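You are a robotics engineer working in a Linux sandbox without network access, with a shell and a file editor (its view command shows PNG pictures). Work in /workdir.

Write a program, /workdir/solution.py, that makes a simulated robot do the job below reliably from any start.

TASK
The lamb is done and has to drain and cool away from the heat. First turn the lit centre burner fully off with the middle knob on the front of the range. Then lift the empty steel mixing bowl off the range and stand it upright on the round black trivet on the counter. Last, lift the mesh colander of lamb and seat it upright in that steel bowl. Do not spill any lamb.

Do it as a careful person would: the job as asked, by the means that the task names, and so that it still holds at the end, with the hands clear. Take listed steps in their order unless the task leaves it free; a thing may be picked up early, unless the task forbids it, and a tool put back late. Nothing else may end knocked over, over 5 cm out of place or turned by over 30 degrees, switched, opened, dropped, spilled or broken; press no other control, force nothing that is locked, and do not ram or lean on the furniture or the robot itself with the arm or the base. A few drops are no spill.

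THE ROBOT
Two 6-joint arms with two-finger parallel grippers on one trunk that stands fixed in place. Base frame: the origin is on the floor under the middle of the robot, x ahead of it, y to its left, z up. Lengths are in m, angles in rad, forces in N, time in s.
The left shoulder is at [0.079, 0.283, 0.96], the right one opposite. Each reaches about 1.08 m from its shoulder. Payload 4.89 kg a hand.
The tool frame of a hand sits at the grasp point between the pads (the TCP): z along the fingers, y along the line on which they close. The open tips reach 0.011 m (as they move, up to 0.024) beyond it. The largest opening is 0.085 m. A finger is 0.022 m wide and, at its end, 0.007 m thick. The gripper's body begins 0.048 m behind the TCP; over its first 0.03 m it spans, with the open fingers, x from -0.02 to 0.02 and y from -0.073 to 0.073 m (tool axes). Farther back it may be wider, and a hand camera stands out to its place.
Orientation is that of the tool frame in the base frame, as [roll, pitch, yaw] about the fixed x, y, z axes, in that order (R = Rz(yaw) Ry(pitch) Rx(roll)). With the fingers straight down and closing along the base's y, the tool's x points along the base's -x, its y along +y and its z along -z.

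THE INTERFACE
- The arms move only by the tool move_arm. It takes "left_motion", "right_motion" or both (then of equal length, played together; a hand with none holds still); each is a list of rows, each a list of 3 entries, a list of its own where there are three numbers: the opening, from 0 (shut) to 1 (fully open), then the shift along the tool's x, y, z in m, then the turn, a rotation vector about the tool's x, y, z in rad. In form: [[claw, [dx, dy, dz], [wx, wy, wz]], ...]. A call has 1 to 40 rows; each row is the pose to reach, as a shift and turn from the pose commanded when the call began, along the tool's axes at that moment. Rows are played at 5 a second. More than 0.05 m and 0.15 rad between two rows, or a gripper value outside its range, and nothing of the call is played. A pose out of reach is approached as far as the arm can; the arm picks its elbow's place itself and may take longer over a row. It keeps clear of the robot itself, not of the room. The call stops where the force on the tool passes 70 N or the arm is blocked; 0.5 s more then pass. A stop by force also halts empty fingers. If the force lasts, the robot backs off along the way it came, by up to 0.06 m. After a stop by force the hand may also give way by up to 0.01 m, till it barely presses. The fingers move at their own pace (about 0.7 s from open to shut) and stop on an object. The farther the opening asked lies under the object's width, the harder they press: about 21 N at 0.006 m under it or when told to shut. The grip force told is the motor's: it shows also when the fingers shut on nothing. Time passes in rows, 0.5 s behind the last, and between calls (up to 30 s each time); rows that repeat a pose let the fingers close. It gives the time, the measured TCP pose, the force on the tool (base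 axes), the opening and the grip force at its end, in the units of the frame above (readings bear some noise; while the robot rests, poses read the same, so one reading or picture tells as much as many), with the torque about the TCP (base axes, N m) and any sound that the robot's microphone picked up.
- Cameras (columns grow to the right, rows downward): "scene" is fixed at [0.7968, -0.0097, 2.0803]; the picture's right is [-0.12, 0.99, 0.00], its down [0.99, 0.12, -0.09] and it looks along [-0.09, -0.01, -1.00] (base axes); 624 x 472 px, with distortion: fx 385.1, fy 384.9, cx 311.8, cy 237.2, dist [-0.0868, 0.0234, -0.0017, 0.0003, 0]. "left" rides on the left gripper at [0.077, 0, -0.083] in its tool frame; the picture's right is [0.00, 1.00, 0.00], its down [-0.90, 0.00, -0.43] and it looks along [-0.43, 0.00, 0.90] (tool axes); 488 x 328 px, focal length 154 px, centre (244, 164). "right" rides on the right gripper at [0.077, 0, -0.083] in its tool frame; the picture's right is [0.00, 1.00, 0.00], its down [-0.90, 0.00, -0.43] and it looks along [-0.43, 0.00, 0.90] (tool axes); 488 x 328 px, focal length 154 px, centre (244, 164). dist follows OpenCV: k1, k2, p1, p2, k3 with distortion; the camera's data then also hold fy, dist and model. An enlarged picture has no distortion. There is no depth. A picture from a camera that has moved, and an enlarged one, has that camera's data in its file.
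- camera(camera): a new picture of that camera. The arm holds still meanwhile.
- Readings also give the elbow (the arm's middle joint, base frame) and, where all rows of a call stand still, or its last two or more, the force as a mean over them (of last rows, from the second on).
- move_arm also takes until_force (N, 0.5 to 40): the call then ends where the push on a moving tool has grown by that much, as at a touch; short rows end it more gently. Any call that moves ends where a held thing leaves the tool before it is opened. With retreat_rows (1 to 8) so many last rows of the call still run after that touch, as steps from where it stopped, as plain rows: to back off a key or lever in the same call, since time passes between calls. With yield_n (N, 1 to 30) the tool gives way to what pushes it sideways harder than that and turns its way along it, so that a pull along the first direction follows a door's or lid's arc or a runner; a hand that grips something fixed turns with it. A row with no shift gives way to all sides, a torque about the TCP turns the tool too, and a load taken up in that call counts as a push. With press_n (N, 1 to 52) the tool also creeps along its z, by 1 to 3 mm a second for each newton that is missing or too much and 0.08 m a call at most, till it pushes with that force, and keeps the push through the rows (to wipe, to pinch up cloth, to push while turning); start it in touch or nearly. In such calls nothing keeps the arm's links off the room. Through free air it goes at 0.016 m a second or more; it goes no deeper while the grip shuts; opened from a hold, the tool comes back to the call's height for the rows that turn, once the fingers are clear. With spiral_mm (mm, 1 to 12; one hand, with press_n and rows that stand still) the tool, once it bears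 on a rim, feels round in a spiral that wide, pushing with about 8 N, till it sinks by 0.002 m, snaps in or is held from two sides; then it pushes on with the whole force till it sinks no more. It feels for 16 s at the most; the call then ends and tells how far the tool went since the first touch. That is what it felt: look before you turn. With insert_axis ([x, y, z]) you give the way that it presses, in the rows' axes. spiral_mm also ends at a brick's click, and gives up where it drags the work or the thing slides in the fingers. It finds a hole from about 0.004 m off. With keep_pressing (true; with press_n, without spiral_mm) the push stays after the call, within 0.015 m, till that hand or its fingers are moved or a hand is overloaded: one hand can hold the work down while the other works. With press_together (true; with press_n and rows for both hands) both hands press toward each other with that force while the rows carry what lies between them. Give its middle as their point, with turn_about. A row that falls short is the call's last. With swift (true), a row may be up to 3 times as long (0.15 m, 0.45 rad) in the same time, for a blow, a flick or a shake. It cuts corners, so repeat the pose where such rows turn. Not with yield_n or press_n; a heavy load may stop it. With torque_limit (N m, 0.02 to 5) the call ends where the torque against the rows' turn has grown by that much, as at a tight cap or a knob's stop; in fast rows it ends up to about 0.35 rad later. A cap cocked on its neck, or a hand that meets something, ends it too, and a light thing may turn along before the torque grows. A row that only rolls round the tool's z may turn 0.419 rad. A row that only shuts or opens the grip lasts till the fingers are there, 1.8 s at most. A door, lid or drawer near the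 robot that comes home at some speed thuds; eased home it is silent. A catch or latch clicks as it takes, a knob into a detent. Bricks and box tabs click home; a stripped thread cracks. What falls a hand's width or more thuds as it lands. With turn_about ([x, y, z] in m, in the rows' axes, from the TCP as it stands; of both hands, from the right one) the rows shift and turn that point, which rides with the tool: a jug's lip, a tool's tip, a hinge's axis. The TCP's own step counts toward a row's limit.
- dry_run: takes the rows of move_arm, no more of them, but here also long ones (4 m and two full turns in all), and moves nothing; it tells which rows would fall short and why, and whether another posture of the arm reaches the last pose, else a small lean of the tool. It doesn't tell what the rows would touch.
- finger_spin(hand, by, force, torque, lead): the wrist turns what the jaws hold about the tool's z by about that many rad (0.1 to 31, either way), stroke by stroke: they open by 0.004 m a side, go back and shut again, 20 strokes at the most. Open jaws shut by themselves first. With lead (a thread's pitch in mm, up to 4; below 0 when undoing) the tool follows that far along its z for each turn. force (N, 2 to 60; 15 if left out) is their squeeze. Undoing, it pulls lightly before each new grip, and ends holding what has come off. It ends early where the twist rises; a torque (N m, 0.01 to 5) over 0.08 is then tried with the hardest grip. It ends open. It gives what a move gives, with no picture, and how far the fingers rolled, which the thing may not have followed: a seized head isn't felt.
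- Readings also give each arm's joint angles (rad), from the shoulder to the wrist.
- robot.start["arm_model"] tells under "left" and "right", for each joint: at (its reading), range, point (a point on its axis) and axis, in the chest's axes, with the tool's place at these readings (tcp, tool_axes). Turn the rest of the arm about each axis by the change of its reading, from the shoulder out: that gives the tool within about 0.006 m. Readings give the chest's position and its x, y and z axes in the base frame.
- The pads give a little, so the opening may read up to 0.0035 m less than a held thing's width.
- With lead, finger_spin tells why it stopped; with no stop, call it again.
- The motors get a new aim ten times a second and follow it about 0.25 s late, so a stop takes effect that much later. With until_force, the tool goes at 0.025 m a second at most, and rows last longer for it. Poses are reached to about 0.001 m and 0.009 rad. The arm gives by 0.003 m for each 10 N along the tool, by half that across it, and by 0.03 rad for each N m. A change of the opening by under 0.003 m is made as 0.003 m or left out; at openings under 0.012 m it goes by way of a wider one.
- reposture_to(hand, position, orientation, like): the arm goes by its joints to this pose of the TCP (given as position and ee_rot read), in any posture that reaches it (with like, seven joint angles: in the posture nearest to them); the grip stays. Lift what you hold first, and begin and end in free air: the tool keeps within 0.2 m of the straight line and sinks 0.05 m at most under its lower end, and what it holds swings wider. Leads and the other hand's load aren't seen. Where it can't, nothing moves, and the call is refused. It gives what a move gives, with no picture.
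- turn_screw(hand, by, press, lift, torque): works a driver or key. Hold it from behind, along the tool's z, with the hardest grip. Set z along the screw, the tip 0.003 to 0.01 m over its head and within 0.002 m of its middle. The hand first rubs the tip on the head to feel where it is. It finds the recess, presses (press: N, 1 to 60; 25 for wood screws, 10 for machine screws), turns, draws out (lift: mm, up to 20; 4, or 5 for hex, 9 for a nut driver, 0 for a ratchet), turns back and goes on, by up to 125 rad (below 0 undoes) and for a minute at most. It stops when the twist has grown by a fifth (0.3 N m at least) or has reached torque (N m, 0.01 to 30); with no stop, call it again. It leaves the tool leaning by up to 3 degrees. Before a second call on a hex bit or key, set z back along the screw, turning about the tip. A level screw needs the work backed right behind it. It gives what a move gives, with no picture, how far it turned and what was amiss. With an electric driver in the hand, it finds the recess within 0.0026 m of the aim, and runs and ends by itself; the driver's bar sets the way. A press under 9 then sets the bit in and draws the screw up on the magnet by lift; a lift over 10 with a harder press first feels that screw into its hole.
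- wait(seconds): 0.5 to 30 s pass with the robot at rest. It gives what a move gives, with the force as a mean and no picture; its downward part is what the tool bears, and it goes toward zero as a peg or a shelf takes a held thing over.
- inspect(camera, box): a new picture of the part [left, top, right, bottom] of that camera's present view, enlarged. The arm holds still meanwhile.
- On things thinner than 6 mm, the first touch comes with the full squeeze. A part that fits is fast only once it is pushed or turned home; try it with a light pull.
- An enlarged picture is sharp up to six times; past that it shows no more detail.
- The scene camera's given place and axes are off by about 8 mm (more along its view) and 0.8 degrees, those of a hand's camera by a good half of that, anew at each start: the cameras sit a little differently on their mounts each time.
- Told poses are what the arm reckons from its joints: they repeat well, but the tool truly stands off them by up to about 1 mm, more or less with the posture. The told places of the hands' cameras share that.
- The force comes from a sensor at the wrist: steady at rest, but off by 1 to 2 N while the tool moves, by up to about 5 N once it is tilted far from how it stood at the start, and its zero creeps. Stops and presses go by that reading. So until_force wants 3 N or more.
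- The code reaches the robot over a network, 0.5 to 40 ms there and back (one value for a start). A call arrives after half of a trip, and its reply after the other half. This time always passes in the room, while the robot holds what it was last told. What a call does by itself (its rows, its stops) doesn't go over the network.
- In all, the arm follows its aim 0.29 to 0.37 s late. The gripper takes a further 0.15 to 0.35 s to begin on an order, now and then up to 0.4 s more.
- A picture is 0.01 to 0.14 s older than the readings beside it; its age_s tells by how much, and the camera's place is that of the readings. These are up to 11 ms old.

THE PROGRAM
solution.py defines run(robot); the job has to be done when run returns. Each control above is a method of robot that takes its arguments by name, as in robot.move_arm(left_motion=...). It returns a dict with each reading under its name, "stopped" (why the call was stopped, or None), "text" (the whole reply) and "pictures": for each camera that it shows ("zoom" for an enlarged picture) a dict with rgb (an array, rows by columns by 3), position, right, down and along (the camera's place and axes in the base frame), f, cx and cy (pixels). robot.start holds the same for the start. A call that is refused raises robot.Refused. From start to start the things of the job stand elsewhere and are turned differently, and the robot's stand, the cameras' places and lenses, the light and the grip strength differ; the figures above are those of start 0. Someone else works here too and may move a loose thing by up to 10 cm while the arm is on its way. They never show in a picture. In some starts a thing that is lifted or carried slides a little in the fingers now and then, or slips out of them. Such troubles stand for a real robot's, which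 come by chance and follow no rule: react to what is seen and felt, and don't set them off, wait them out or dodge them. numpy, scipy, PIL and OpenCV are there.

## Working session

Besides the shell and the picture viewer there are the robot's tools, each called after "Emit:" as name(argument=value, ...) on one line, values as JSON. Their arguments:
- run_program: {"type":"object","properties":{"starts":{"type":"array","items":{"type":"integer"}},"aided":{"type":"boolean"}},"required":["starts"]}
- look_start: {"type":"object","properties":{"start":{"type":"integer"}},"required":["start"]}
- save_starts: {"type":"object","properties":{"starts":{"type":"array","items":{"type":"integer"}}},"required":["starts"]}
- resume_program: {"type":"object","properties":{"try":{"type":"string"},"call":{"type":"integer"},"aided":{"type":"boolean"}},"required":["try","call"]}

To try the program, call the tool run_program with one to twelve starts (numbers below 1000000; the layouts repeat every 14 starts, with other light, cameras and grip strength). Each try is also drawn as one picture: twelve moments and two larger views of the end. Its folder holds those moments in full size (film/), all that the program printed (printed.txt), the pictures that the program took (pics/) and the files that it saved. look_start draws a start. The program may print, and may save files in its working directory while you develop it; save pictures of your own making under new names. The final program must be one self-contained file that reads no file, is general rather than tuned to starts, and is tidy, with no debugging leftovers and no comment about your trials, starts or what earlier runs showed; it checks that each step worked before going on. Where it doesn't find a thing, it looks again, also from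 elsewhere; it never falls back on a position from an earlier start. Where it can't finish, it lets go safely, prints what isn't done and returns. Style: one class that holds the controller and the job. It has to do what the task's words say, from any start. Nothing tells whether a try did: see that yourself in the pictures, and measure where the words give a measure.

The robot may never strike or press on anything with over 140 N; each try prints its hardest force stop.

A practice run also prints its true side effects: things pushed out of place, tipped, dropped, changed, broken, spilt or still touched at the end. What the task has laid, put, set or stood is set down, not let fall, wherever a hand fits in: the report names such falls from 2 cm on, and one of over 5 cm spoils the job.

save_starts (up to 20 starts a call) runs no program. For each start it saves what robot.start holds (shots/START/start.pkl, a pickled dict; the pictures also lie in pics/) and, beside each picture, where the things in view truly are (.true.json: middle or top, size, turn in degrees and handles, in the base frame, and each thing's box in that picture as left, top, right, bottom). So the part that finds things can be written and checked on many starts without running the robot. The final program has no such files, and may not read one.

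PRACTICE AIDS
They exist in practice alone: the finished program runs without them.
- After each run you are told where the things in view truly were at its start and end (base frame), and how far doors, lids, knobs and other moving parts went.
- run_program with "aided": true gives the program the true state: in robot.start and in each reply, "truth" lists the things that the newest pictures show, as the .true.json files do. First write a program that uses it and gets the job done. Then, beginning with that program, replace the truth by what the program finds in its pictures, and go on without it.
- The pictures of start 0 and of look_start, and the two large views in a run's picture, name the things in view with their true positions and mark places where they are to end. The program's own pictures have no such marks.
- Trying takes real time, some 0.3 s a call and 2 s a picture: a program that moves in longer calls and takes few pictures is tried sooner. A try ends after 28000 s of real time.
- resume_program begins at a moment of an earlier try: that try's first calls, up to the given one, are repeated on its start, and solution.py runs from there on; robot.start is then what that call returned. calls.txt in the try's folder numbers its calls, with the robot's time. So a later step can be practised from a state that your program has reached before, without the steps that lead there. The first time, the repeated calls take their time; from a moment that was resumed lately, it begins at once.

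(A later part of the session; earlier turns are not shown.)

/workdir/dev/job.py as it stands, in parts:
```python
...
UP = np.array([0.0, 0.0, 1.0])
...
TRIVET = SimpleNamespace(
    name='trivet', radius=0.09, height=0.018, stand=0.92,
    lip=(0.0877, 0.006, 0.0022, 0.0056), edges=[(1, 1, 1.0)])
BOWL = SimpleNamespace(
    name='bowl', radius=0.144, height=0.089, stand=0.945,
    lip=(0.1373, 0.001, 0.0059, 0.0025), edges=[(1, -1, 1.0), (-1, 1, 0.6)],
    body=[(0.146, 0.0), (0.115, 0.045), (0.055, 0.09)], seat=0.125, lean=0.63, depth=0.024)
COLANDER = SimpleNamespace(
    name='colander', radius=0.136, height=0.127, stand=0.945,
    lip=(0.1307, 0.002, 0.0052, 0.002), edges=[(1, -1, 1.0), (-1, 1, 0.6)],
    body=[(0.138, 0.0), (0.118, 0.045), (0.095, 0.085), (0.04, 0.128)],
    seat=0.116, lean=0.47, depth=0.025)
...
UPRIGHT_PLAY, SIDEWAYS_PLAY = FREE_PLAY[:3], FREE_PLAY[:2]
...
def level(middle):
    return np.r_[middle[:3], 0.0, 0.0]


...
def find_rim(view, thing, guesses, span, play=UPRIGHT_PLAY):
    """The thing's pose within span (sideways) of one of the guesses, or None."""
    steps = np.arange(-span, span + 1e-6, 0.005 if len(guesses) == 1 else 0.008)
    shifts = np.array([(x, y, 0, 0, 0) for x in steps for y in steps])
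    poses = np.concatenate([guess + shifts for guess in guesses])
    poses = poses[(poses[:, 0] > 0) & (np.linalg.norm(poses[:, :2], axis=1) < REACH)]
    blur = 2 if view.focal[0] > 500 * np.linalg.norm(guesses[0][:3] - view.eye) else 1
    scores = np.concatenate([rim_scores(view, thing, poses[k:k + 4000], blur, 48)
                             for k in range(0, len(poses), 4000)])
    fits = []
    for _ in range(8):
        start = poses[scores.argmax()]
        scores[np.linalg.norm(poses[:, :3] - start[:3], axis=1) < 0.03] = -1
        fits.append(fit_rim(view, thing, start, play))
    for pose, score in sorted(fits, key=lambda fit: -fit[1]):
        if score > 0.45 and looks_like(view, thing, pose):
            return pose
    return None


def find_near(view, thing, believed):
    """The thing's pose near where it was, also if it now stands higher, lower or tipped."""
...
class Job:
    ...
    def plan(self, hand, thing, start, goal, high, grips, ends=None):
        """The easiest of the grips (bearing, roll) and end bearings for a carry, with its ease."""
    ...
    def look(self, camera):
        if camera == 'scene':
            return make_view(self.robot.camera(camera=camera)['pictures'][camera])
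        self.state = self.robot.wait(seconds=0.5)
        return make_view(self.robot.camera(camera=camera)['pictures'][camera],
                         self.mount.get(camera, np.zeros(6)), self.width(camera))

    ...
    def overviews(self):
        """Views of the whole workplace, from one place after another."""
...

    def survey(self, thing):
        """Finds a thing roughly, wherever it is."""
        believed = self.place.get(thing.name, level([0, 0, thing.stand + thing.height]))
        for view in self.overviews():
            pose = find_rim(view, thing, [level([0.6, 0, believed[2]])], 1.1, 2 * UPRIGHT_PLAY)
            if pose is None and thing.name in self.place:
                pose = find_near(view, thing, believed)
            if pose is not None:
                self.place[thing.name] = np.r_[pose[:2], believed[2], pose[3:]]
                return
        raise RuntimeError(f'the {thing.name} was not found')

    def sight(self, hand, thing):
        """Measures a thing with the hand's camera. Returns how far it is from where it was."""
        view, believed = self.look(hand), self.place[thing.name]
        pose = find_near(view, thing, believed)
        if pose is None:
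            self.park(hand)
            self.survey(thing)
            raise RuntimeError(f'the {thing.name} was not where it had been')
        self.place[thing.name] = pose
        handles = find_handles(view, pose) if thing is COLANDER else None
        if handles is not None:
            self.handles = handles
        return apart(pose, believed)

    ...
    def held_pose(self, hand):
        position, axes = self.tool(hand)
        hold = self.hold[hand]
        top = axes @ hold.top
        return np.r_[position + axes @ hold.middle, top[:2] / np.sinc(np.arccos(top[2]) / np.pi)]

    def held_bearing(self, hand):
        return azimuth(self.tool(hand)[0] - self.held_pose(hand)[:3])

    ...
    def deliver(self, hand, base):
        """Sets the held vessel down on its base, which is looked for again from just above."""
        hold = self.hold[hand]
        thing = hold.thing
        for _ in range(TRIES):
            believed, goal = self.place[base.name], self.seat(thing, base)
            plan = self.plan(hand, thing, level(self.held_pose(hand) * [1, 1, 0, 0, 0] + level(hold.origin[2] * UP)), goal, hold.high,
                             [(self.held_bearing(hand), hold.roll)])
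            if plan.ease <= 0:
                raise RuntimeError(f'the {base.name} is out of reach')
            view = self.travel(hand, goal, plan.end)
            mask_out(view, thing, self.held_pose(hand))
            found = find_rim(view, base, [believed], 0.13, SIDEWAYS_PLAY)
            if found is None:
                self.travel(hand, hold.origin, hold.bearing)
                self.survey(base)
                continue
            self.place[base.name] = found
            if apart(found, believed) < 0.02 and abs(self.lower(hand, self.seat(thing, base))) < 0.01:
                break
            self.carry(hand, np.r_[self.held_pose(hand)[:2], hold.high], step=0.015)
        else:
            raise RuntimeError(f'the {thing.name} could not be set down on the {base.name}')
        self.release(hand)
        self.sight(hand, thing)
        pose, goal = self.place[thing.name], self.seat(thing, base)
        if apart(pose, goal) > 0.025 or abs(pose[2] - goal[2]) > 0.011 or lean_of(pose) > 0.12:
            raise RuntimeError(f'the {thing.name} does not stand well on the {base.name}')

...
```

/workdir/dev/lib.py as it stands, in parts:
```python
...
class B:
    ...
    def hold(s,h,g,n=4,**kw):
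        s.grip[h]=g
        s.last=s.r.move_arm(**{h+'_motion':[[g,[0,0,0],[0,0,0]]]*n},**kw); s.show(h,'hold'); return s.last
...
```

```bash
        self.release(hand)

    # The job

    def find_knobs(self, hand, guess):
        """Finds the row of knobs from above and before it, and then from other places."""
        inward, left = heading(guess[3]), heading(guess[3] + np.pi / 2)
        for back, aside in ((0.25, 0), (0.28, 0.1), (0.28, -0.1)):
            self.glide(hand, guess[:3] - back * inward + aside * left + 0.16 * UP,
                       frame(inward - 0.1 * UP, UP))
            view = self.look(hand)
            lines = [line for along in (-0.28, 0, 0.28) for line in red_marks(
                self.zoom(hand, view, guess[:3] + along * left + MARK_RISE * UP, 72))]
            row = find_knob_row(lines, guess)
            if row is not None:
                return fit_knob_row(lines, row), lines
        raise RuntimeError('the knobs were not found')

    def face_knob(self, hand, row):
        """Returns a wide and an enlarged view of the middle knob from close by."""
        self.move(hand, row[:3] - 0.15 * heading(row[3]) + 0.02 * UP, frame(heading(row[3]), UP))
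        view = self.look(hand)
        return view, self.zoom(hand, view, row[:3], 60)

    def turn_burner_off(self):
        hand = 'left'
        for thing in (BOWL, COLANDER):
            self.survey(thing)
        bowl, colander = self.place['bowl'][:3], self.place['colander'][:3]
        middle, across = (bowl + colander) / 2, np.cross(UP, colander - bowl)
        self.front = azimuth(across if across @ middle < 0 else -across)
        self.free_spots.append(bowl)
        self.park('right')
        self.calibrate(hand, COLANDER)
        self.park(hand)
        self.reposture(hand, *self.facing_pose(hand), True)
        guess = middle + 0.15 * heading(self.front)
        row, lines = self.find_knobs(hand, np.r_[guess[:2], BOWL.stand - 0.11, self.front + np.pi])
        close = self.face_knob(hand, row)[1]
        row = fit_knob_row(lines + 3 * red_marks(close), row)
        self.front = wrap(row[3] + np.pi)

        inward, angle = heading(row[3]), bar_angle(close, row)
        axes = turned(-angle * inward) @ frame(inward, UP)
        self.claw[hand] = 0.45
        self.move(hand, row[:3] - 0.13 * inward, axes)
        self.move(hand, row[:3] - 0.075 * inward, axes)
        self.move(hand, row[:3] - 0.052 * inward, axes, until_force=5)
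        self.set_claw(hand, 0)
        if not 0.009 < self.width(hand) < 0.02:
            raise RuntimeError('the fingers did not close on the knob')
        position, axes = self.tool(hand)
        quick = np.arange(0, max(angle - 0.22, 0.01), 0.12)
        rolls = np.r_[quick, np.arange(quick[-1] + 0.025, angle + 0.3, 0.025)]
        at_stop = self.follow(hand, [(position, axes @ turned([0, 0, roll])) for roll in rolls],
                              torque_limit=0.3)
        self.set_claw(hand, 0.45)
        self.move(hand, row[:3] - 0.1 * inward)
        wide, close = self.face_knob(hand, row)
        if not at_stop or abs(bar_angle(close, row)) > 0.1 or flame_area(wide, row) > 0.04:
            raise RuntimeError('the burner is not fully off')

    def stand_bowl(self):
        hand = 'right'
        for thing in (BOWL, TRIVET):
            if thing.name not in self.place:
                self.survey(thing)
        self.calibrate(hand, BOWL)
        high = BOWL.stand + BOWL.height + 0.05
        grips = list(itertools.product(self.front + np.radians(np.arange(-60, 61, 20)), (1, -1)))
        self.claw[hand] = 0.5
        above = self.place['trivet'][:3] - self.base(hand)
        position, axes = self.lookout(hand, azimuth(above))
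        self.glide(hand, position, axes)
        self.sight(hand, TRIVET)
        plan = self.plan(hand, BOWL, self.place['bowl'], self.seat(BOWL, TRIVET), high, grips)
        self.pick(hand, BOWL, plan, high)
        if len(self.free_spots) == 1:
            self.free_spots.insert(0, self.place['bowl'][:3])
        self.lift(hand)
        self.deliver(hand, TRIVET)

    def hand_over(self, high):
        """The left hand brings the colander low over where the bowl stood; the right takes it."""
        half = np.radians(36)
        start, goal = self.place['colander'], self.seat(COLANDER, BOWL)
        bearings = self.front - half + np.radians(np.arange(-45, 46, 15))
        grips = [(b, -1) for b in bearings
                 if self.clear_of_handles(b) and self.clear_of_handles(b + 2 * half)]
        options = []
        for shift, spot in itertools.product((0.01, 0.04, 0.07), self.free_spots):
            meeting = level(np.r_[spot[:2], COLANDER.stand + COLANDER.height + 0.012]
                            + shift * heading(self.front))
            give = self.plan('left', COLANDER, start, meeting, high, grips, [self.front - half])
            take = self.plan('right', COLANDER, meeting, goal, high, [(self.front + half, 1)])
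            options.append((min(give.ease, take.ease, 0.12), meeting, give, take))
        _, meeting, give, take = max(options, key=lambda option: option[0])
        self.pick('left', COLANDER, give, high - 0.01)
        self.lift('left')
        self.travel('left', meeting, give.end)
        self.carry('left', meeting, until_force=3.5)
        self.watch('left')
        self.pick('right', COLANDER, take, high)
        self.release('left')
        self.park('left')
        self.watch('right')

    def seat_colander(self):
        high = self.place['bowl'][2] + 0.028 + COLANDER.height
        bearings = filter(self.clear_of_handles, self.front + np.radians(np.arange(-45, 46, 15)))
        grips = list(itertools.product(bearings, (1, -1)))
        for hand in ('right', 'left'):
            plan = self.plan(hand, COLANDER, self.place['colander'], self.seat(COLANDER, BOWL),
                             high, grips)
            if plan.ease > 0.2:
                self.pick(hand, COLANDER, plan, high)
                break
        else:
            hand = 'right'
            self.hand_over(high)
        self.lift(hand)
        self.deliver(hand, BOWL)

    def clear_hands(self):
        """Sets down whatever is held and parks both hands, as far as that goes."""
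        for action, hand in itertools.product((self.put_back, self.park), ('right', 'left')):
            if bool(self.hold[hand]) == (action == self.put_back):
                try:
                    action(hand)
                except (RuntimeError, self.robot.Refused) as trouble:
                    print(f'While clearing the {hand} hand: {trouble}')

    def attempt(self, step):
        for _ in range(TRIES):
            try:
                step()
                return True
            except (RuntimeError, self.robot.Refused) as trouble:
                print(f'Setback: {trouble}')
            finally:
                self.clear_hands()
        return False

    def run(self):
        steps = [(self.turn_burner_off, 'turning the centre burner off'),
                 (self.stand_bowl, 'standing the bowl on the trivet'),
                 (self.seat_colander, 'seating the colander in the bowl')]
        for k, (step, _) in enumerate(steps):
            if not self.attempt(step):
                print('Not done: ' + '; '.join(words for _, words in steps[k:]))
                return
        print('Done: the burner is off, and the colander sits in the bowl on the trivet.')


def run(robot):
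    Job(robot).run()
'''
open('dev/job.py','w').write(s)
EOF
cat > dev/tail.py <<'EOF'


# ---------------- development only ----------------
import pickle as _pickle, sys as _sys, traceback as _tb, time as _time
np.set_printoptions(precision=4, suppress=True, linewidth=200)
_DBG = open('dbg.txt', 'w'); _LOG = []; _T = {}; _N = [0]
_NAME = {'bowl': 'steel mixing bowl', 'colander': 'mesh colander', 'trivet': 'trivet'}
def _p(*a): print(*a, file=_DBG, flush=True)
def _chain():
    f = _sys._getframe(2); out = []
    while f:
        if isinstance(f.f_locals.get('self'), Job) and f.f_code.co_name not in ('run', 'attempt', 'w', 'look', 'follow'): out.append(f.f_code.co_name)
        f = f.f_back
    return '>'.join(out[::-1])
class _Robot:
    def __init__(s, r): s._r = r; s.start = r.start; s.Refused = r.Refused; s.last = r.start; s._truth(r.start)
    def _truth(s, r):
        for t in r.get('truth') or []: _T[t['name']] = t
    def __getattr__(s, name):
        def call(**k):
            r = getattr(s._r, name)(**k); s._truth(r); _N[0] += 1; ch = _chain()
            if name in ('camera', 'inspect'):
                pic = r['pictures']['zoom' if name == 'inspect' else k['camera']]
                _LOG.append(dict(n=_N[0], tag=ch, cam=k['camera'], zoom=name == 'inspect', pic=pic, truth=dict(_T), state={a: b for a, b in s.last.items() if a not in ('pictures', 'truth', 'text')}))
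                _p('#%d t=%.1f pic %d %s %s' % (_N[0], s.last['time_s'], len(_LOG) - 1, k['camera'], ch))
            else:
                s.last = r
                for h in SIDE:
                    if h + '_motion' in k and (r['stopped'] or 'sound' in r['text'].lower() or 'heard' in r['text'].lower()):
                        _p('#%d t=%.1f STOP' % (_N[0], r['time_s']), ch, h, r['stopped'], r[h + '_position'], r[h + '_force'], r[h + '_grip_width'], [l for l in r['text'].split('\n') if 'sound' in l.lower() or 'heard' in l.lower()])
            return r
        return call
def _err(thing, pose):
    t = _T.get(_NAME[thing.name])
    if pose is None: return 'None'
    txt = '%s lean %.1f' % (pose[:3], np.degrees(lean_of(pose)))
    if t: txt += ' ERR %s (tilt %s)' % (((pose[:3] - rim_axes(pose)[:, 2] * thing.height / 2 - t['centre']) * 1000).round(1), t['tilt'])
    return txt
def _wrap(name, show):
    f = globals()[name]
    def w(*a, **k):
        r = f(*a, **k); _p('    ', name, show(r, *a, **k)); return r
    globals()[name] = w
_sc = lambda v, th, p: '' if p is None else ' score %.2f' % rim_scores(v, th, p[None])[0]
_wrap('find_rim', lambda r, v, th, g, *a: '%s n=%d %s' % (th.name, len(g), _err(th, r)) + _sc(v, th, r))
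_wrap('find_near', lambda r, v, th, *a: '%s %s' % (th.name, _err(th, r)) + _sc(v, th, r))
_wrap('fit_held', lambda r, v, th, b, t: '%s %s score %.2f; believed%s shift %s' % (th.name, _err(th, r[0]), r[1], _sc(v, th, b), ((r[0] - b) * 1000).round(0)))
_wrap('find_handles', lambda r, *a: r and round(np.degrees(r)))
_wrap('find_mount', lambda r, *a: (r * 1000).round(1))
_wrap('fit_knob_row', lambda r, *a: '%s %s' % (r, _T.get('centre burner knob', {}).get('pivot')))
_wrap('bar_angle', lambda r, *a: round(np.degrees(r)))
_wrap('flame_area', lambda r, *a: round(r, 3))
def _wrapm(name, show):
    f = getattr(Job, name)
    def w(self, *a, **k):
        r = f(self, *a, **k); _p('    ', name, show(self, r, *a, **k)); return r
    setattr(Job, name, w)
_wrapm('watch', lambda s, r, h: '%s F %s T %s w %.4f g %s -> %s' % (h, s.state[h + '_force'], s.state[h + '_torque'], s.width(h), s.state[h + '_grasp_force'], _err(s.hold[h].thing, s.held_pose(h))))
_wrapm('lower', lambda s, r, h, g: 'miss %.4f F %s' % (r, s.state[h + '_force']))
_wrapm('pick', lambda s, r, h, th, pl, hi: '%s %s ease %.2f bearing %.0f roll %d end %.0f w %.4f empty %.1f' % (h, th.name, pl.ease, np.degrees(wrap(pl.bearing - s.front)), pl.roll, np.degrees(wrap(pl.end - s.front)), s.width(h), s.hold[h].empty))
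#HOOK
def run(robot):
    t0 = _time.process_time(); job = Job(_Robot(robot))
    try:
        job.run()
    except Exception:
        print(_tb.format_exc()[-900:])
    finally:
        _p('END t=%.1f cpu %.1f' % (job.state['time_s'], _time.process_time() - t0))
        _pickle.dump(dict(log=_LOG, mount=job.mount), open('log.pkl', 'wb'))
EOF
cat > dev/build.sh <<'EOF'
#!/bin/bash
# usage: dev/build.sh [hookfile]
cd /workdir
python - "$@" <<'PY'
import sys
t=open('dev/tail.py').read()
if len(sys.argv)>1: t=t.replace('#HOOK',open(sys.argv[1]).read())
open('solution.py','w').write(open('dev/job.py').read()+t)
compile(open('solution.py').read(),'solution.py','exec')
PY
EOF
chmod +x dev/build.sh; dev/build.sh
cat > dev/t10.py <<'EOF'
import pickle,glob,time,sys
exec(open('dev/job.py').read())
np.set_printoptions(precision=1,suppress=True,linewidth=170)
NAME={'bowl':'steel mixing bowl','colander':'mesh colander','trivet':'trivet'}
def true_pose(T,th): return level(np.array(T[NAME[th.name]]['centre'])+UP*th.height/2)
st=pickle.load(open('shots/0/start.pkl','rb')); J=Job(SimpleNamespace(start=st))
for hand in SIDE:
  for d in (-0.8,-0.3,0,0.3,0.8):
    position,axes=J.lookout(hand,d); P=[]
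    for turn, shift in [((0, 0, 0), (0, 0)), ((0.5, 0, 0), (1, 0)), ((0, 0.25, 1.2), (0, 1)),((0, 0.35, 0), (0, -1)), ((-0.5, 0, 0), (-1, 0)),((0, -0.25, -1.2), (0, -1)), ((0, -0.35, 0), (0, 1))]:
        eye = position + axes @ (CAMERA + 0.04 * np.r_[shift, 0]); P.append((eye - axes @ turned(turn) @ CAMERA, axes @ turned(turn)))
    print(hand,d,[round(J.ease(hand,[p,p]),2) for p in P],min(p[0][2] for p in P))
for e in pickle.load(open('dev/scenes.pkl','rb')):
    v=make_view(e['pic']); txt=''; t0=time.time()
    for th in (BOWL,COLANDER,TRIVET):
        p=find_rim(v,th,[level([.6,0,th.stand+th.height])],1.1,2*UPRIGHT_PLAY)
        txt+=' | None' if p is None else ' | %s %.2f'%(((p-true_pose(e['truth'],th))[:3]*1e3).round().astype(int),rim_scores(v,th,p[None])[0])
    print(e['name'],txt,'%.1f'%(time.time()-t0))
EOF
python dev/t10.py
```

```text
left -0.8 [np.float64(0.72), np.float64(0.44), np.float64(0.75), np.float64(0.75), np.float64(0.67), np.float64(0.59), np.float64(0.65)] 1.173868991343192
left -0.3 [np.float64(0.72), np.float64(0.44), np.float64(0.75), np.float64(0.75), np.float64(0.67), np.float64(0.59), np.float64(0.65)] 1.173868991343192
left 0 [np.float64(0.72), np.float64(0.44), np.float64(0.75), np.float64(0.75), np.float64(0.67), np.float64(0.59), np.float64(0.65)] 1.173868991343192
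left 0.3 [np.float64(0.72), np.float64(0.44), np.float64(0.75), np.float64(0.75), np.float64(0.67), np.float64(0.59), np.float64(0.65)] 1.173868991343192
left 0.8 [np.float64(0.72), np.float64(0.44), np.float64(0.75), np.float64(0.75), np.float64(0.67), np.float64(0.59), np.float64(0.65)] 1.173868991343192
right -0.8 [np.float64(0.72), np.float64(0.67), np.float64(0.68), np.float64(0.74), np.float64(0.46), np.float64(0.59), np.float64(0.67)] 1.173868991343192
right -0.3 [np.float64(0.72), np.float64(0.67), np.float64(0.68), np.float64(0.74), np.float64(0.46), np.float64(0.59), np.float64(0.67)] 1.173868991343192
right 0 [np.float64(0.72), np.float64(0.67), np.float64(0.68), np.float64(0.74), np.float64(0.46), np.float64(0.59), np.float64(0.67)] 1.173868991343192
right 0.3 [np.float64(0.72), np.float64(0.67), np.float64(0.68), np.float64(0.74), np.float64(0.46), np.float64(0.59), np.float64(0.67)] 1.173868991343192
right 0.8 [np.float64(0.72), np.float64(0.67), np.float64(0.68), np.float64(0.74), np.float64(0.46), np.float64(0.59), np.float64(0.67)] 1.173868991343192
s0  | [-1  4 -5] 0.94 | [0 4 0] 0.65 | [ -5  -3 -12] 0.88 3.6
s1  | [ 12 -10   5] 0.88 | [ 15 -10  -6] 0.71 | [  9 -20  -2] 0.90 3.5
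s2  | [ 13 -10   8] 0.94 | [16 -6 -1] 0.64 | [ 12 -15   4] 0.87 3.4
s3  | [ 4 -1 -9] 0.94 | [ 9 -1 -7] 0.60 | [  2  -4 -10] 0.86 3.4
s4  | [ -8   6 -21] 0.89 | [-9 -4  0] 0.51 | [ -7   6 -41] 0.78 3.8
s5  | [  7  -3 -16] 0.93 | [  9  -6 -18] 0.68 | [  9  -5 -14] 0.84 3.8
s6  | [ -3  -4 -28] 0.87 | [ -3  -4 -21] 0.82 | [-5  3 -9] 0.86 3.7
s7  | [-21  11   3] 0.94 | [-26  10  14] 0.64 | [-17   1  -7] 0.88 3.8
s8  | [  8   7 -11] 0.92 | [  4   8 -14] 0.77 | [10  6 -7] 0.89 3.7
s9  | [-16  29 -27] 0.94 | [-16  23  -5] 0.66 | [-15  34 -27] 0.86 3.9
s10  | [ 0 -1 -5] 0.88 | [ 2 -1  0] 0.50 | [  1  -6 -12] 0.87 4.0
s11  | [-4 15  1] 0.93 | [-5 14  9] 0.68 | [  1   3 -14] 0.78 4.1
s12  | [ -4   1 -12] 0.82 | [ 1 -1 -7] 0.70 | [-7  4 -8] 0.87 4.1
s13  | [-3  1 -3] 0.94 | [-2  1  6] 0.67 | [-5 -5 -6] 0.87 4.0
007_start0  | [-1  4 -6] 0.94 | [0 3 1] 0.64 | [-5 -2 -9] 0.86 4.0
008_start1  | [ 12 -10   4] 0.87 | [15 -9  0] 0.71 | [  9 -21  -2] 0.89 4.0
008_start10  | [ 1 -1 -6] 0.88 | [ 2 -1  0] 0.49 | [  0  -5 -12] 0.87 3.9
008_start12  | [ -3   0 -13] 0.91 | [ 1 -1 -7] 0.70 | None 3.8
008_start2  | [ 13 -10   8] 0.93 | [21 -4 -1] 0.61 | [ 13 -16   3] 0.85 4.0
008_start3  | [ 4 -1 -8] 0.93 | [ 8 -1 -7] 0.58 | [  1  -5 -13] 0.85 4.0
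008_start4  | [ -9   7 -20] 0.88 | [-9 -4  1] 0.51 | [ -8   5 -39] 0.81 3.9
008_start5  | [  7  -4 -17] 0.93 | [  9  -6 -19] 0.67 | [  9  -7 -14] 0.85 3.9
008_start7  | [-21  11   3] 0.93 | [-26  10  13] 0.63 | [-15   1  -3] 0.85 3.9
009_start1000  | [20 -7  1] 0.92 | [20 -5 -2] 0.71 | [21 -9  7] 0.86 3.9
009_start10009  | [-18 -11 -18] 0.93 | [-27 -20  -1] 0.54 | [-16 -16 -16] 0.88 3.9
009_start2001  | [  5   7 -20] 0.93 | [ 5  6 -6] 0.68 | [  1   8 -12] 0.87 3.9
009_start3002  | [  7  -2 -14] 0.91 | [  6  -3 -18] 0.71 | [ 8 -5 -6] 0.87 3.9
009_start4003  | [ -3 -13 -15] 0.93 | [-12 -23  -4] 0.51 | [ -2 -17  -8] 0.88 4.0
009_start5004  | [-13   9 -15] 0.91 | [-17   4  -2] 0.55 | [-13   5 -14] 0.87 4.0
009_start6005  | [ -5 -26 -21] 0.93 | [ -6 -36   0] 0.48 | [-12 -27 -20] 0.86 3.9
009_start7006  | [19  4 -5] 0.92 | [16  6 -1] 0.72 | [17  6  6] 0.85 3.9
009_start8007  | [-10   4  -8] 0.93 | [-9  4 -4] 0.64 | [-13  -2  -6] 0.87 3.8
009_start9008  | [-13   3  -3] 0.94 | [-27  -6  15] 0.53 | [-11  -6  -2] 0.88 3.7
010_start4003  | [ -3 -13 -15] 0.93 | [-12 -23  -4] 0.51 | [ -2 -17  -8] 0.88 3.7
010_start5004  | [-13   9 -14] 0.91 | [-17   4  -2] 0.55 | [-13   5 -14] 0.87 3.8
011_start22  | [-2 -2  3] 0.90 | [0 0 2] 0.65 | [ -6 -10  -1] 0.87 4.0
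011_start25  | [ 11   2 -22] 0.93 | [ 13   0 -15] 0.66 | [ 12  -1 -22] 0.82 4.1
011_start31  | [-10  10 -14] 0.91 | [-10  -3  11] 0.56 | [-12   6 -17] 0.84 4.2
011_start37  | [ 25 -20 -15] 0.93 | [ 22 -29 -15] 0.57 | [ 24 -26  -9] 0.89 4.2
```

```bash
cd /workdir && python - <<'EOF'
s=open('dev/job.py').read()
a=s.index('    def survey(self, thing):'); b=s.index('    def sight(self')
s=s[:a]+'''    def spot(self, view, thing):
        """Looks for a thing anywhere in a view, and notes its rough place. True if it is there."""
        believed = self.place.get(thing.name, level([0, 0, thing.stand + thing.height]))
        pose = find_rim(view, thing, [level([0.6, 0, believed[2]])], 1.1, 2 * UPRIGHT_PLAY)
        if pose is None and thing.name in self.place:
            pose = find_near(view, thing, believed)
        if pose is not None:
            self.place[thing.name] = np.r_[pose[:2], believed[2], pose[3:]]
        return pose is not None

    def survey(self, thing):
        if not any(self.spot(view, thing) for view in self.overviews()):
            raise RuntimeError(f'the {thing.name} was not found')

    def need(self, *things):
        for thing in things:
            if thing.name not in self.place:
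                self.survey(thing)

'''+s[b:]
s=s.replace('''        for thing in (BOWL, COLANDER):
            self.survey(thing)
        bowl,''','''        self.need(BOWL, COLANDER)
        bowl,''')
s=s.replace('''        for thing in (BOWL, TRIVET):
            if thing.name not in self.place:
                self.survey(thing)
''','''        self.need(TRIVET)
''')
s=s.replace('''        for k, (step, _) in enumerate(steps):''','''        view = self.look('scene')
        for thing in (BOWL, COLANDER, TRIVET):
            self.spot(view, thing)
        for k, (step, _) in enumerate(steps):''')
s=s.replace("if score > 0.45 and looks_like","if score > 0.4 and looks_like")
s=s.replace('''            plan = self.plan(hand, thing, level(self.held_pose(hand) * [1, 1, 0, 0, 0] + level(hold.origin[2] * UP)), goal, hold.high,
                             [(self.held_bearing(hand), hold.roll)])
''','''            plan = self.plan(hand, thing, hold.origin, goal, hold.high, [(hold.bearing, hold.roll)])
''')
open('dev/job.py','w').write(s)
EOF
dev/build.sh
```

```text
(no output)
```

Emit:
run_program(starts=[0,12], aided=true)

```text
start 0: the program ran to its end; ended at 289 s after 191 calls; force stops 0; side effects: spatula on the floor; spatula was pushed out of place; something was spilt; picture: runs/012_start0/film.png
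truly, at the start (base frame, m): centre burner knob middle [0.715, 0.2, 0.832], turned to 90.0 degrees (shut 0.0, open 165.0); steel mixing bowl middle [0.891, -0.021, 0.99], turned -90.0 degrees; trivet middle [0.739, -0.41, 0.929], turned -165.0 degrees; mesh colander middle [0.881, 0.429, 1.009], turned -90.0 degrees; bowl top [0.891, -0.021, 0.949], turned -90.0 degrees; front left burner knob middle [0.715, 0.355, 0.832], turned to 0.0 degrees (shut 0.0, open 165.0); wooden spatula middle [0.81, 0.144, 0.949], turned 84.0 degrees; back left burner knob middle [0.715, 0.44, 0.832], turned to 0.0 degrees (shut 0.0, open 165.0); oven light knob middle [0.715, 0.525, 0.832], turned to 0.0 degrees (shut 0.0, open 90.0)
truly, at the end (base frame, m): centre burner knob middle [0.715, 0.2, 0.832], turned to -0.0 degrees (shut 0.0, open 165.0); steel mixing bowl middle [0.749, -0.415, 0.983], turned -89.0 degrees; trivet middle [0.739, -0.41, 0.929], turned -165.0 degrees; mesh colander middle [0.815, 0.247, 1.006], turned -142.0 degrees; bowl top [0.749, -0.415, 0.942], turned -89.0 degrees
truly, parts that move: centre burner knob turns from 0 (shut) to 165 (open) degrees: 90 at the start, -0 to 90.3 on the way, -0 at the end; front left burner knob turns from 0 (shut) to 165 (open) degrees: 0 at the start, 0 to 0 on the way, 0 at the end; back left burner knob turns from 0 (shut) to 165 (open) degrees: 0 at the start, 0 to 0 on the way, 0 at the end; oven light knob turns from 0 (shut) to 90 (open) degrees: 0 at the start, 0 to 0 on the way, 0 at the end; front right burner knob turns from 0 (shut) to 165 (open) degrees: 0 at the start, 0 to 0 on the way, 0 at the end; back right burner knob turns from 0 (shut) to 165 (open) degrees: 0 at the start, 0 to 0 on the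 way, 0 at the end; oven dial turns from 0 (shut) to 260 (open) degrees: 0 at the start, 0 to 0 on the way, 0 at the end; oven door turns from 0 (shut) to 88 (open) degrees: -0 at the start, -0 to -0 on the way, -0 at the end
Setback: the colander does not stand as it did
While clearing the left hand: the colander slipped out of the fingers
Setback: the colander does not stand as it did
Setback: the fingers met the colander too early
Setback: the fingers met the colander too early
Setback: no arm can carry the colander from where it is
Not done: seating the colander in the bowl

start 12: the program ran to its end; ended at 332 s after 198 calls; force stops 0; side effects: none; picture: runs/012_start12/film.png
truly, at the start (base frame, m): centre burner knob middle [0.647, -0.294, 0.832], turned to 90.0 degrees (shut 0.0, open 165.0); steel mixing bowl middle [0.615, -0.574, 0.99], turned -135.0 degrees; trivet middle [0.221, -0.789, 0.929], turned 135.0 degrees; mesh colander middle [0.926, -0.249, 1.009], turned -135.0 degrees; bowl top [0.615, -0.574, 0.949], turned -135.0 degrees; large burner cap middle [0.624, -0.594, 0.908], turned -135.0 degrees; wooden spatula middle [0.675, -0.4, 0.949], turned 39.0 degrees; oven dial middle [0.418, -0.524, 0.832], turned to 0.0 degrees (shut 0.0, open 260.0); back right burner knob middle [0.478, -0.463, 0.832], turned to 0.0 degrees (shut 0.0, open 165.0); burner grate middle [0.706, -0.682, 0.916], turned -135.0 degrees; front right burner knob middle [0.538, -0.403, 0.832], turned to 0.0 degrees (shut 0.0, open 165.0); hollowed pepper middle [0.46, -0.905, 0.964], turned -135.0 degrees
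truly, at the end (base frame, m): centre burner knob middle [0.647, -0.294, 0.832], turned to -0.0 degrees (shut 0.0, open 165.0); steel mixing bowl middle [0.615, -0.574, 0.99], turned -135.0 degrees; trivet middle [0.221, -0.789, 0.929], turned 135.0 degrees; mesh colander middle [0.926, -0.249, 1.009], turned -135.0 degrees; bowl top [0.615, -0.574, 0.949], turned -135.0 degrees; wooden spatula middle [0.675, -0.4, 0.949], turned 39.0 degrees; oven dial middle [0.418, -0.524, 0.832], turned to 0.0 degrees (shut 0.0, open 260.0); back right burner knob middle [0.478, -0.463, 0.832], turned to 0.0 degrees (shut 0.0, open 165.0)
truly, parts that move: centre burner knob turns from 0 (shut) to 165 (open) degrees: 90 at the start, -0 to 93.4 on the way, -0 at the end; oven dial turns from 0 (shut) to 260 (open) degrees: 0 at the start, 0 to 0 on the way, 0 at the end; back right burner knob turns from 0 (shut) to 165 (open) degrees: 0 at the start, 0 to 0 on the way, 0 at the end; front right burner knob turns from 0 (shut) to 165 (open) degrees: 0 at the start, 0 to 0 on the way, 0 at the end; front left burner knob turns from 0 (shut) to 165 (open) degrees: 0 at the start, 0 to 0 on the way, 0 at the end; back left burner knob turns from 0 (shut) to 165 (open) degrees: 0 at the start, 0 to 0 on the way, 0 at the end; oven light knob turns from 0 (shut) to 90 (open) degrees: 0 at the start, 0 to 0 on the way, 0 at the end; oven door turns from 0 (shut) to 88 (open) degrees: -0 at the start, -0 to -0 on the way, -0 at the end
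Setback: the trivet was not where it had been
Setback: the trivet was not where it had been
Setback: the trivet was not where it had been
Setback: the trivet was not where it had been
Setback: the trivet was not where it had been
Not done: standing the bowl on the trivet; seating the colander in the bowl
```

```bash
cd /workdir && cut -c1-230 runs/012_start0/dbg.txt | grep -v calibrate | head -150
```

```text
#1 t=0.0 pic 0 scene 
     find_rim bowl n=1 [ 0.8887 -0.0172  1.0311] lean 0.0 ERR [-2.3  3.8 -3.4] (tilt 0) score 0.94
     find_rim colander n=1 [0.8815 0.4328 1.0719] lean 0.0 ERR [ 0.5  3.8 -0.6] (tilt 0) score 0.65
     find_rim trivet n=1 [ 0.7336 -0.4125  0.9271] lean 0.0 ERR [ -5.4  -2.5 -10.9] (tilt 0) score 0.88
     find_mount [-0.7  1.  -8.7  5.4 -1.2 -0.2]
#29 t=45.9 pic 8 left turn_burner_off>find_knobs
#30 t=45.9 pic 9 left turn_burner_off>find_knobs>zoom
#31 t=45.9 pic 10 left turn_burner_off>find_knobs>zoom
#32 t=45.9 pic 11 left turn_burner_off>find_knobs>zoom
     fit_knob_row [ 0.7315  0.1981  0.8315 -0.0032] [0.732, 0.2, 0.832]
#35 t=48.7 pic 12 left turn_burner_off>face_knob
#36 t=48.7 pic 13 left turn_burner_off>face_knob>zoom
     fit_knob_row [ 0.7315  0.1984  0.8315 -0.0042] [0.732, 0.2, 0.832]
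     bar_angle 92
#42 t=63.5 STOP turn_burner_off left stopped in row 4 (left hand): the torque grew by the amount asked; the commanded pose is now the measured one [0.6793, 0.1993, 0.8316] [-1.4, 1.1, -0.8] 0.0148 []
#47 t=68.4 pic 14 left turn_burner_off>face_knob
#48 t=68.4 pic 15 left turn_burner_off>face_knob>zoom
     bar_angle 0
     flame_area 0.0
     find_mount [ 1.  -0.9  1.7 -0.3 -4.4 -3.9]
#77 t=111.5 pic 23 right stand_bowl>sight
     find_rim trivet n=1 [ 0.7404 -0.412   0.9373] lean 0.0 ERR [ 1.4 -2.  -0.7] (tilt 0) score 0.91
     find_near trivet [ 0.7404 -0.412   0.9373] lean 0.0 ERR [ 1.4 -2.  -0.7] (tilt 0) score 0.91
#80 t=116.5 pic 24 right stand_bowl>pick>sight
     find_rim bowl n=1 [ 0.89   -0.021   1.0331] lean 0.0 ERR [-1.   0.  -1.4] (tilt 0) score 0.88
     find_near bowl [ 0.8901 -0.021   1.033 ] lean 0.0 ERR [-0.9  0.  -1.5] (tilt 0) score 0.88
#83 t=119.5 pic 25 right stand_bowl>pick>sight
     find_rim bowl n=1 [ 0.8922 -0.0221  1.0338] lean 0.0 ERR [ 1.2 -1.1 -0.7] (tilt 0) score 0.81
     find_near bowl [ 0.8923 -0.0221  1.0337] lean 0.0 ERR [ 1.3 -1.1 -0.8] (tilt 0) score 0.81
#89 t=129.2 pic 26 right stand_bowl>pick
     fit_held bowl [ 0.8873 -0.0241  1.0402] lean 0.5 ERR [-11.4  -1.3   1.7] (tilt 0) score 0.75; believed score 0.27 shift [-5. -2.  6. -7.  6.]
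     pick right bowl ease 0.50 bearing 0 roll 1 end 0 w 0.0092 empty 1.3
#92 t=132.6 pic 27 right stand_bowl>lift>watch
     fit_held bowl [ 0.8851 -0.0251  1.0562] lean 0.7 ERR [-14.4  -2.5   2.7] (tilt 0) score 0.68; believed score 0.50 shift [-2. -1.  1. 20.  5.]
     watch right F [-1.4, 1.0, -2.0] T [-0.08, 0.37, -0.14] w 0.0092 g 18.8 -> [ 0.8851 -0.0251  1.0562] lean 0.7 ERR [-14.4  -2.5   2.7] (tilt 0)
#95 t=135.4 pic 28 right stand_bowl>lift>watch
     fit_held bowl [ 0.8665 -0.0254  1.0835] lean 0.5 ERR [-12.6  -2.7   1. ] (tilt 1) score 0.60; believed score 0.49 shift [ 1. -0. -1. -1. -4.]
     watch right F [-1.1, 0.0, -2.9] T [0.02, 0.31, -0.08] w 0.0092 g 19.3 -> [ 0.8652 -0.0251  1.0845] lean 0.8 ERR [-14.   -2.6   2. ] (tilt 1)
#98 t=139.6 pic 29 right stand_bowl>deliver>travel>watch
     fit_held bowl [ 0.8065 -0.2115  1.0822] lean 0.2 ERR [-10.5   5.4   0.7] (tilt 1) score 0.64; believed score 0.55 shift [ 3.  8. -2. -4. -7.]
     watch right F [-0.8, -0.2, -2.8] T [0.05, 0.37, -0.03] w 0.0092 g 19.1 -> [ 0.803  -0.2193  1.084 ] lean 0.6 ERR [-14.2  -2.8   2.5] (tilt 1)
#101 t=143.8 pic 30 right stand_bowl>deliver>travel>watch
     fit_held bowl [ 0.744  -0.4034  1.0838] lean 0.9 ERR [-10.6   4.    2.3] (tilt 1) score 0.55; believed score 0.37 shift [  3.   8.  -0. -10.   5.]
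     watch right F [-0.8, 0.7, -2.2] T [-0.05, 0.43, -0.11] w 0.0092 g 18.8 -> [ 0.744  -0.4034  1.0838] lean 0.9 ERR [-10.6   4.    2.3] (tilt 1)
     find_rim trivet n=1 [ 0.737  -0.4093  0.9373] lean 0.0 ERR [-2.   0.7 -0.7] (tilt 0) score 0.42
#105 t=148.7 pic 31 right stand_bowl>deliver>lower>watch
     fit_held bowl [ 0.7382 -0.4101  1.0415] lean 0.5 ERR [-10.7   5.4   2. ] (tilt 1) score 0.61; believed score 0.59 shift [  1.  -0.   0.   7. -22.]
     watch right F [-1.1, 0.2, -2.2] T [-0.02, 0.39, -0.05] w 0.0092 g 19.4 -> [ 0.7374 -0.4097  1.0411] lean 0.9 ERR [-11.2   4.7   1.6] (tilt 1)
#107 t=151.9 STOP stand_bowl>deliver>lower>move right stopped in row 7 (right hand): the force on the tool changed by as much as was asked; the commanded pose now lies on the row's line, as far along as the tool got [0.6302, -0.41
     lower miss 0.0038 F [-0.3, -0.2, 1.0]
#113 t=159.1 pic 32 right stand_bowl>deliver>sight
     find_rim bowl n=1 [ 0.7501 -0.412   1.0262] lean 1.0 ERR [ 1.7  2.5 -1.3] (tilt 0) score 0.80
     find_near bowl [ 0.748  -0.4128  1.0271] lean 0.0 ERR [-1.   2.2 -0.4] (tilt 0) score 0.82
#118 t=169.7 pic 33 left seat_colander>hand_over>pick>sight
     find_rim colander n=1 [0.8802 0.4276 1.0711] lean 0.0 ERR [-0.8 -1.4 -1.4] (tilt 0) score 0.78
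     find_near colander [0.8801 0.4276 1.0712] lean 0.0 ERR [-0.9 -1.4 -1.3] (tilt 0) score 0.78
     find_handles None
#121 t=172.7 pic 34 left seat_colander>hand_over>pick>sight
     find_rim colander n=1 [0.8767 0.4264 1.0736] lean 0.0 ERR [-4.3 -2.6  1.1] (tilt 0) score 0.73
     find_near colander [0.8767 0.4264 1.0736] lean 0.0 ERR [-4.3 -2.6  1.1] (tilt 0) score 0.73
     find_handles 128
#127 t=182.4 pic 35 left seat_colander>hand_over>pick
     fit_held colander [0.8757 0.4243 1.076 ] lean 1.1 ERR [-12.4  -6.2   2.5] (tilt 1) score 0.74; believed score 0.69 shift [-1. -2.  2. 17. -8.]
     pick left colander ease 0.66 bearing -6 roll -1 end -36 w 0.0100 empty -0.5
#130 t=184.8 pic 36 left seat_colander>hand_over>lift>watch
     fit_held colander [0.876  0.4251 1.0933] lean 1.2 ERR [-12.2  -6.4   3.8] (tilt 1) score 0.77; believed score 0.72 shift [1. 1. 1. 8. 5.]
     watch left F [-0.8, -0.5, -4.3] T [0.09, 0.27, 0.01] w 0.0100 g 18.8 -> [0.8754 0.4243 1.0926] lean 0.9 ERR [-12.3  -6.9   3.1] (tilt 1)
#133 t=188.8 pic 37 left seat_colander>hand_over>lift>watch
     fit_held colander [0.8583 0.4262 1.1634] lean 3.1 ERR [-12.7  -4.5   4. ] (tilt 4) score 0.67; believed score 0.13 shift [ 3.  1. -9. 41. 38.]
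     watch left F [-0.4, -0.5, -4.6] T [0.08, 0.31, -0.01] w 0.0108 g 19.2 -> [0.8583 0.4262 1.1634] lean 3.1 ERR [-12.7  -4.5   4. ] (tilt 4)
#136 t=192.4 pic 38 left seat_colander>hand_over>travel>watch
     fit_held colander [0.8727 0.277  1.1685] lean 0.6 ERR [-6.7 -2.3  1. ] (tilt 1) score 0.72; believed score 0.64 shift [  6.   1.  -3. -13.   4.]
     watch left F [-0.2, -0.8, -3.9] T [0.2, 0.4, 0.03] w 0.0108 g 19.8 -> [0.8664 0.2764 1.1716] lean 0.2 ERR [-13.8  -2.6   4.1] (tilt 1)
#139 t=196.0 pic 39 left seat_colander>hand_over>travel>watch
     fit_held colander [0.8792 0.1278 1.1715] lean 0.3 ERR [-9.1 -0.1  3. ] (tilt 1) score 0.73; believed score 0.61 shift [ 5. -0. -1.  2.  1.]
     watch left F [-0.2, -1.2, -4.5] T [0.33, 0.34, 0.03] w 0.0108 g 18.9 -> [0.8744 0.1279 1.1726] lean 0.2 ERR [-13.8  -0.    4.1] (tilt 1)
#142 t=199.6 pic 40 left seat_colander>hand_over>travel>watch
     fit_held colander [ 0.8875 -0.0224  1.1704] lean 0.7 ERR [-7.2 -0.1  1.9] (tilt 1) score 0.57; believed score 0.48 shift [ 6. -1. -2. -5.  7.]
     watch left F [0.4, -1.0, -4.4] T [0.36, 0.39, 0.0] w 0.0108 g 18.9 -> [ 0.8813 -0.0212  1.1724] lean 0.3 ERR [-13.7   1.5   3.9] (tilt 1)
#145 t=204.9 pic 41 left seat_colander>hand_over>watch
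     fit_held colander [ 0.888  -0.0235  1.0826] lean 0.6 ERR [-7.7  0.9  2.1] (tilt 1) score 0.65; believed score 0.52 shift [ 6. -1. -2. -6.  5.]
     watch left F [0.5, -1.0, -4.0] T [0.38, 0.43, 0.01] w 0.0108 g 19.2 -> [ 0.8821 -0.0224  1.0843] lean 0.2 ERR [-14.    2.4   3.8] (tilt 1)
#148 t=210.8 pic 42 right seat_colander>hand_over>pick>sight
     find_rim colander n=1 [ 0.8972 -0.022   1.0792] lean 0.2 ERR [ 1.1  2.8 -1.3] (tilt 1) score 0.74
     find_near colander [ 0.8974 -0.022   1.0788] lean 0.0 ERR [ 1.4  3.  -1.7] (tilt 1) score 0.73
     find_handles None
#151 t=213.8 pic 43 right seat_colander>hand_over>pick>sight
     find_rim colander n=1 [ 0.899  -0.021   1.0792] lean 0.0 ERR [ 3.   4.  -1.3] (tilt 1) score 0.79
     find_near colander [ 0.899  -0.021   1.0792] lean 0.0 ERR [ 3.   4.  -1.3] (tilt 1) score 0.79
     find_handles 62
#155 t=220.4 pic 44 left clear_hands>put_back>travel>watch
     fit_held colander [0.8857 0.1411 1.1563] lean 9.1 ERR [46.7 60.5 76.6] (tilt 33) score 0.21; believed score -0.12 shift [  6.  15. -18. 146. -72.]
     watch left F [-0.4, -1.9, -1.6] T [0.16, -0.15, -0.2] w 0.0056 g 19.3 -> [0.8797 0.1261 1.1742] lean 0.2 ERR [49.9 41.  93.7] (tilt 33)
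#158 t=225.0 pic 45 left clear_hands>put_back>travel>watch
     fit_held colander [0.8824 0.2923 1.1507] lean 9.9 ERR [ 72.  107.8  60.1] (tilt 35) score 0.26; believed score -0.06 shift [  5.  15. -20. 144. -89.]
     watch left F [-1.6, -1.1, -1.5] T [0.22, -0.22, -0.12] w 0.0056 g 20.4 -> [0.8778 0.2775 1.1704] lean 0.3 ERR [76.5 87.4 78.9] (tilt 35)
#159 t=226.7 STOP clear_hands>put_back>travel>carry left stopped in row 6 (left hand): the held thing left the tool; the commanded pose is now the measured one [0.7733, 0.3932, 1.1474] [-0.7, -0.7, -0.3] 0.0 []
#167 t=244.5 pic 46 left seat_colander>hand_over>pick>sight
     find_rim colander n=1 [0.8007 0.2392 1.0649] lean 0.0 ERR [-5.3  5.2 -6.6] (tilt 17) score 0.42
     find_near colander [0.8043 0.236  1.061 ] lean 0.0 ERR [ -1.7   2.  -10.5] (tilt 17) score 0.44
     find_handles None
#171 t=254.9 pic 47 right seat_colander>pick>sight
     find_rim colander n=1 None
     find_rim colander n=52 [0.8358 0.24   1.0534] lean 16.8 ERR [ 11.7   9.  -15.4] (tilt 17) score 0.70
     find_near colander [0.8337 0.2392 1.0564] lean 17.0 ERR [  9.3   7.4 -12.3] (tilt 17) score 0.72
     find_handles None
#174 t=258.8 pic 48 right seat_colander>pick>sight
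     find_rim colander n=1 [0.8324 0.2423 1.0599] lean 17.0 ERR [ 8.   9.4 -8.8] (tilt 17) score 0.69
     find_near colander [0.8356 0.244  1.0558] lean 16.7 ERR [ 11.6  12.  -13. ] (tilt 17) score 0.70
     find_handles None
#176 t=262.8 STOP seat_colander>pick>move right stopped in row 2 (right hand): the force on the tool changed by as much as was asked; the commanded pose now lies on the row's line, as far along as the tool got [0.754, 0.1597, 1.07
#183 t=276.6 pic 49 left seat_colander>hand_over>pick>sight
     find_rim colander n=1 [0.8485 0.2267 1.055 ] lean 16.7 ERR [ 16.6 -17.2 -11.8] (tilt 10) score 0.52
     find_near colander [0.8396 0.2431 1.0554] lean 13.6 ERR [ 11.   -6.7 -12.3] (tilt 10) score 0.68
     find_handles None
#186 t=279.6 pic 50 left seat_colander>hand_over>pick>sight
     find_rim colander n=1 [0.8543 0.2409 1.0539] lean 13.6 ERR [ 25.7  -8.9 -13.9] (tilt 10) score 0.60
     find_near colander [0.8426 0.2449 1.0525] lean 9.7 ERR [ 18.6  -6.  -16.1] (tilt 10) score 0.75
     find_handles 36
#188 t=282.0 STOP seat_colander>hand_over>pick>move left stopped in row 1 (left hand): the force on the tool changed by as much as was asked; the commanded pose now lies on the row's line, as far along as the tool got [0.7201, 0.2
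END t=288.9 cpu 17.2
```

```bash
cd /workdir && cut -c1-200 runs/012_start12/dbg.txt | grep -v calibrate | head -45
```

```text
#1 t=0.0 pic 0 scene 
     find_rim bowl n=1 [ 0.6118 -0.5733  1.0214] lean 0.0 ERR [ -3.2   0.7 -13.1] (tilt 0) score 0.82
     find_rim colander n=1 [ 0.9268 -0.25    1.0651] lean 0.0 ERR [ 0.8 -1.  -7.4] (tilt 0) score 0.69
     find_rim trivet n=1 [ 0.2147 -0.784   0.9308] lean 0.0 ERR [-6.3  5.  -7.2] (tilt 0) score 0.87
     find_mount [ -4.2   1.5   9.6   1.1  -3.2 -13.3]
#29 t=45.4 pic 8 left turn_burner_off>find_knobs
#30 t=45.4 pic 9 left turn_burner_off>find_knobs>zoom
#31 t=45.4 pic 10 left turn_burner_off>find_knobs>zoom
#32 t=45.4 pic 11 left turn_burner_off>find_knobs>zoom
     fit_knob_row [ 0.6582 -0.3046  0.8321 -0.7832] [0.659, -0.305, 0.832]
#35 t=48.3 pic 12 left turn_burner_off>face_knob
#36 t=48.3 pic 13 left turn_burner_off>face_knob>zoom
     fit_knob_row [ 0.6582 -0.3046  0.8322 -0.7832] [0.659, -0.305, 0.832]
     bar_angle 93
#42 t=64.7 STOP turn_burner_off left stopped in row 5 (left hand): the torque grew by the amount asked; the commanded pose is now the measured one [0.6209, -0.2679, 0.8323] [0.8, 0.2, -0.2] 0.0148 []
#47 t=70.8 pic 14 left turn_burner_off>face_knob
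#48 t=70.8 pic 15 left turn_burner_off>face_knob>zoom
     bar_angle -1
     flame_area 0.0
     find_mount [-2.  -2.1  0.9  3.6 -0.3 -9.8]
#77 t=114.5 pic 23 right stand_bowl>sight
     find_rim trivet n=1 None
     find_rim trivet n=4 None
     find_near trivet None
#79 t=119.3 pic 24 scene stand_bowl>sight>survey><genexpr>>overviews
     find_rim trivet n=1 None
     find_rim trivet n=1 None
     find_rim trivet n=4 None
     find_near trivet None
#80 t=119.3 pic 25 scene stand_bowl>sight>survey><genexpr>>overviews
     find_rim trivet n=1 None
     find_rim trivet n=1 None
     find_rim trivet n=4 None
     find_near trivet None
#83 t=125.9 pic 26 left stand_bowl>sight>survey><genexpr>>overviews
     find_rim trivet n=1 None
     find_rim trivet n=1 None
     find_rim trivet n=4 None
     find_near trivet None
#86 t=131.5 pic 27 left stand_bowl>sight>survey><genexpr>>overviews
     find_rim trivet n=1 None
     find_rim trivet n=1 None
     find_rim trivet n=4 None
     find_near trivet None
#89 t=136.3 pic 28 left stand_bowl>sight>survey><genexpr>>overviews
```

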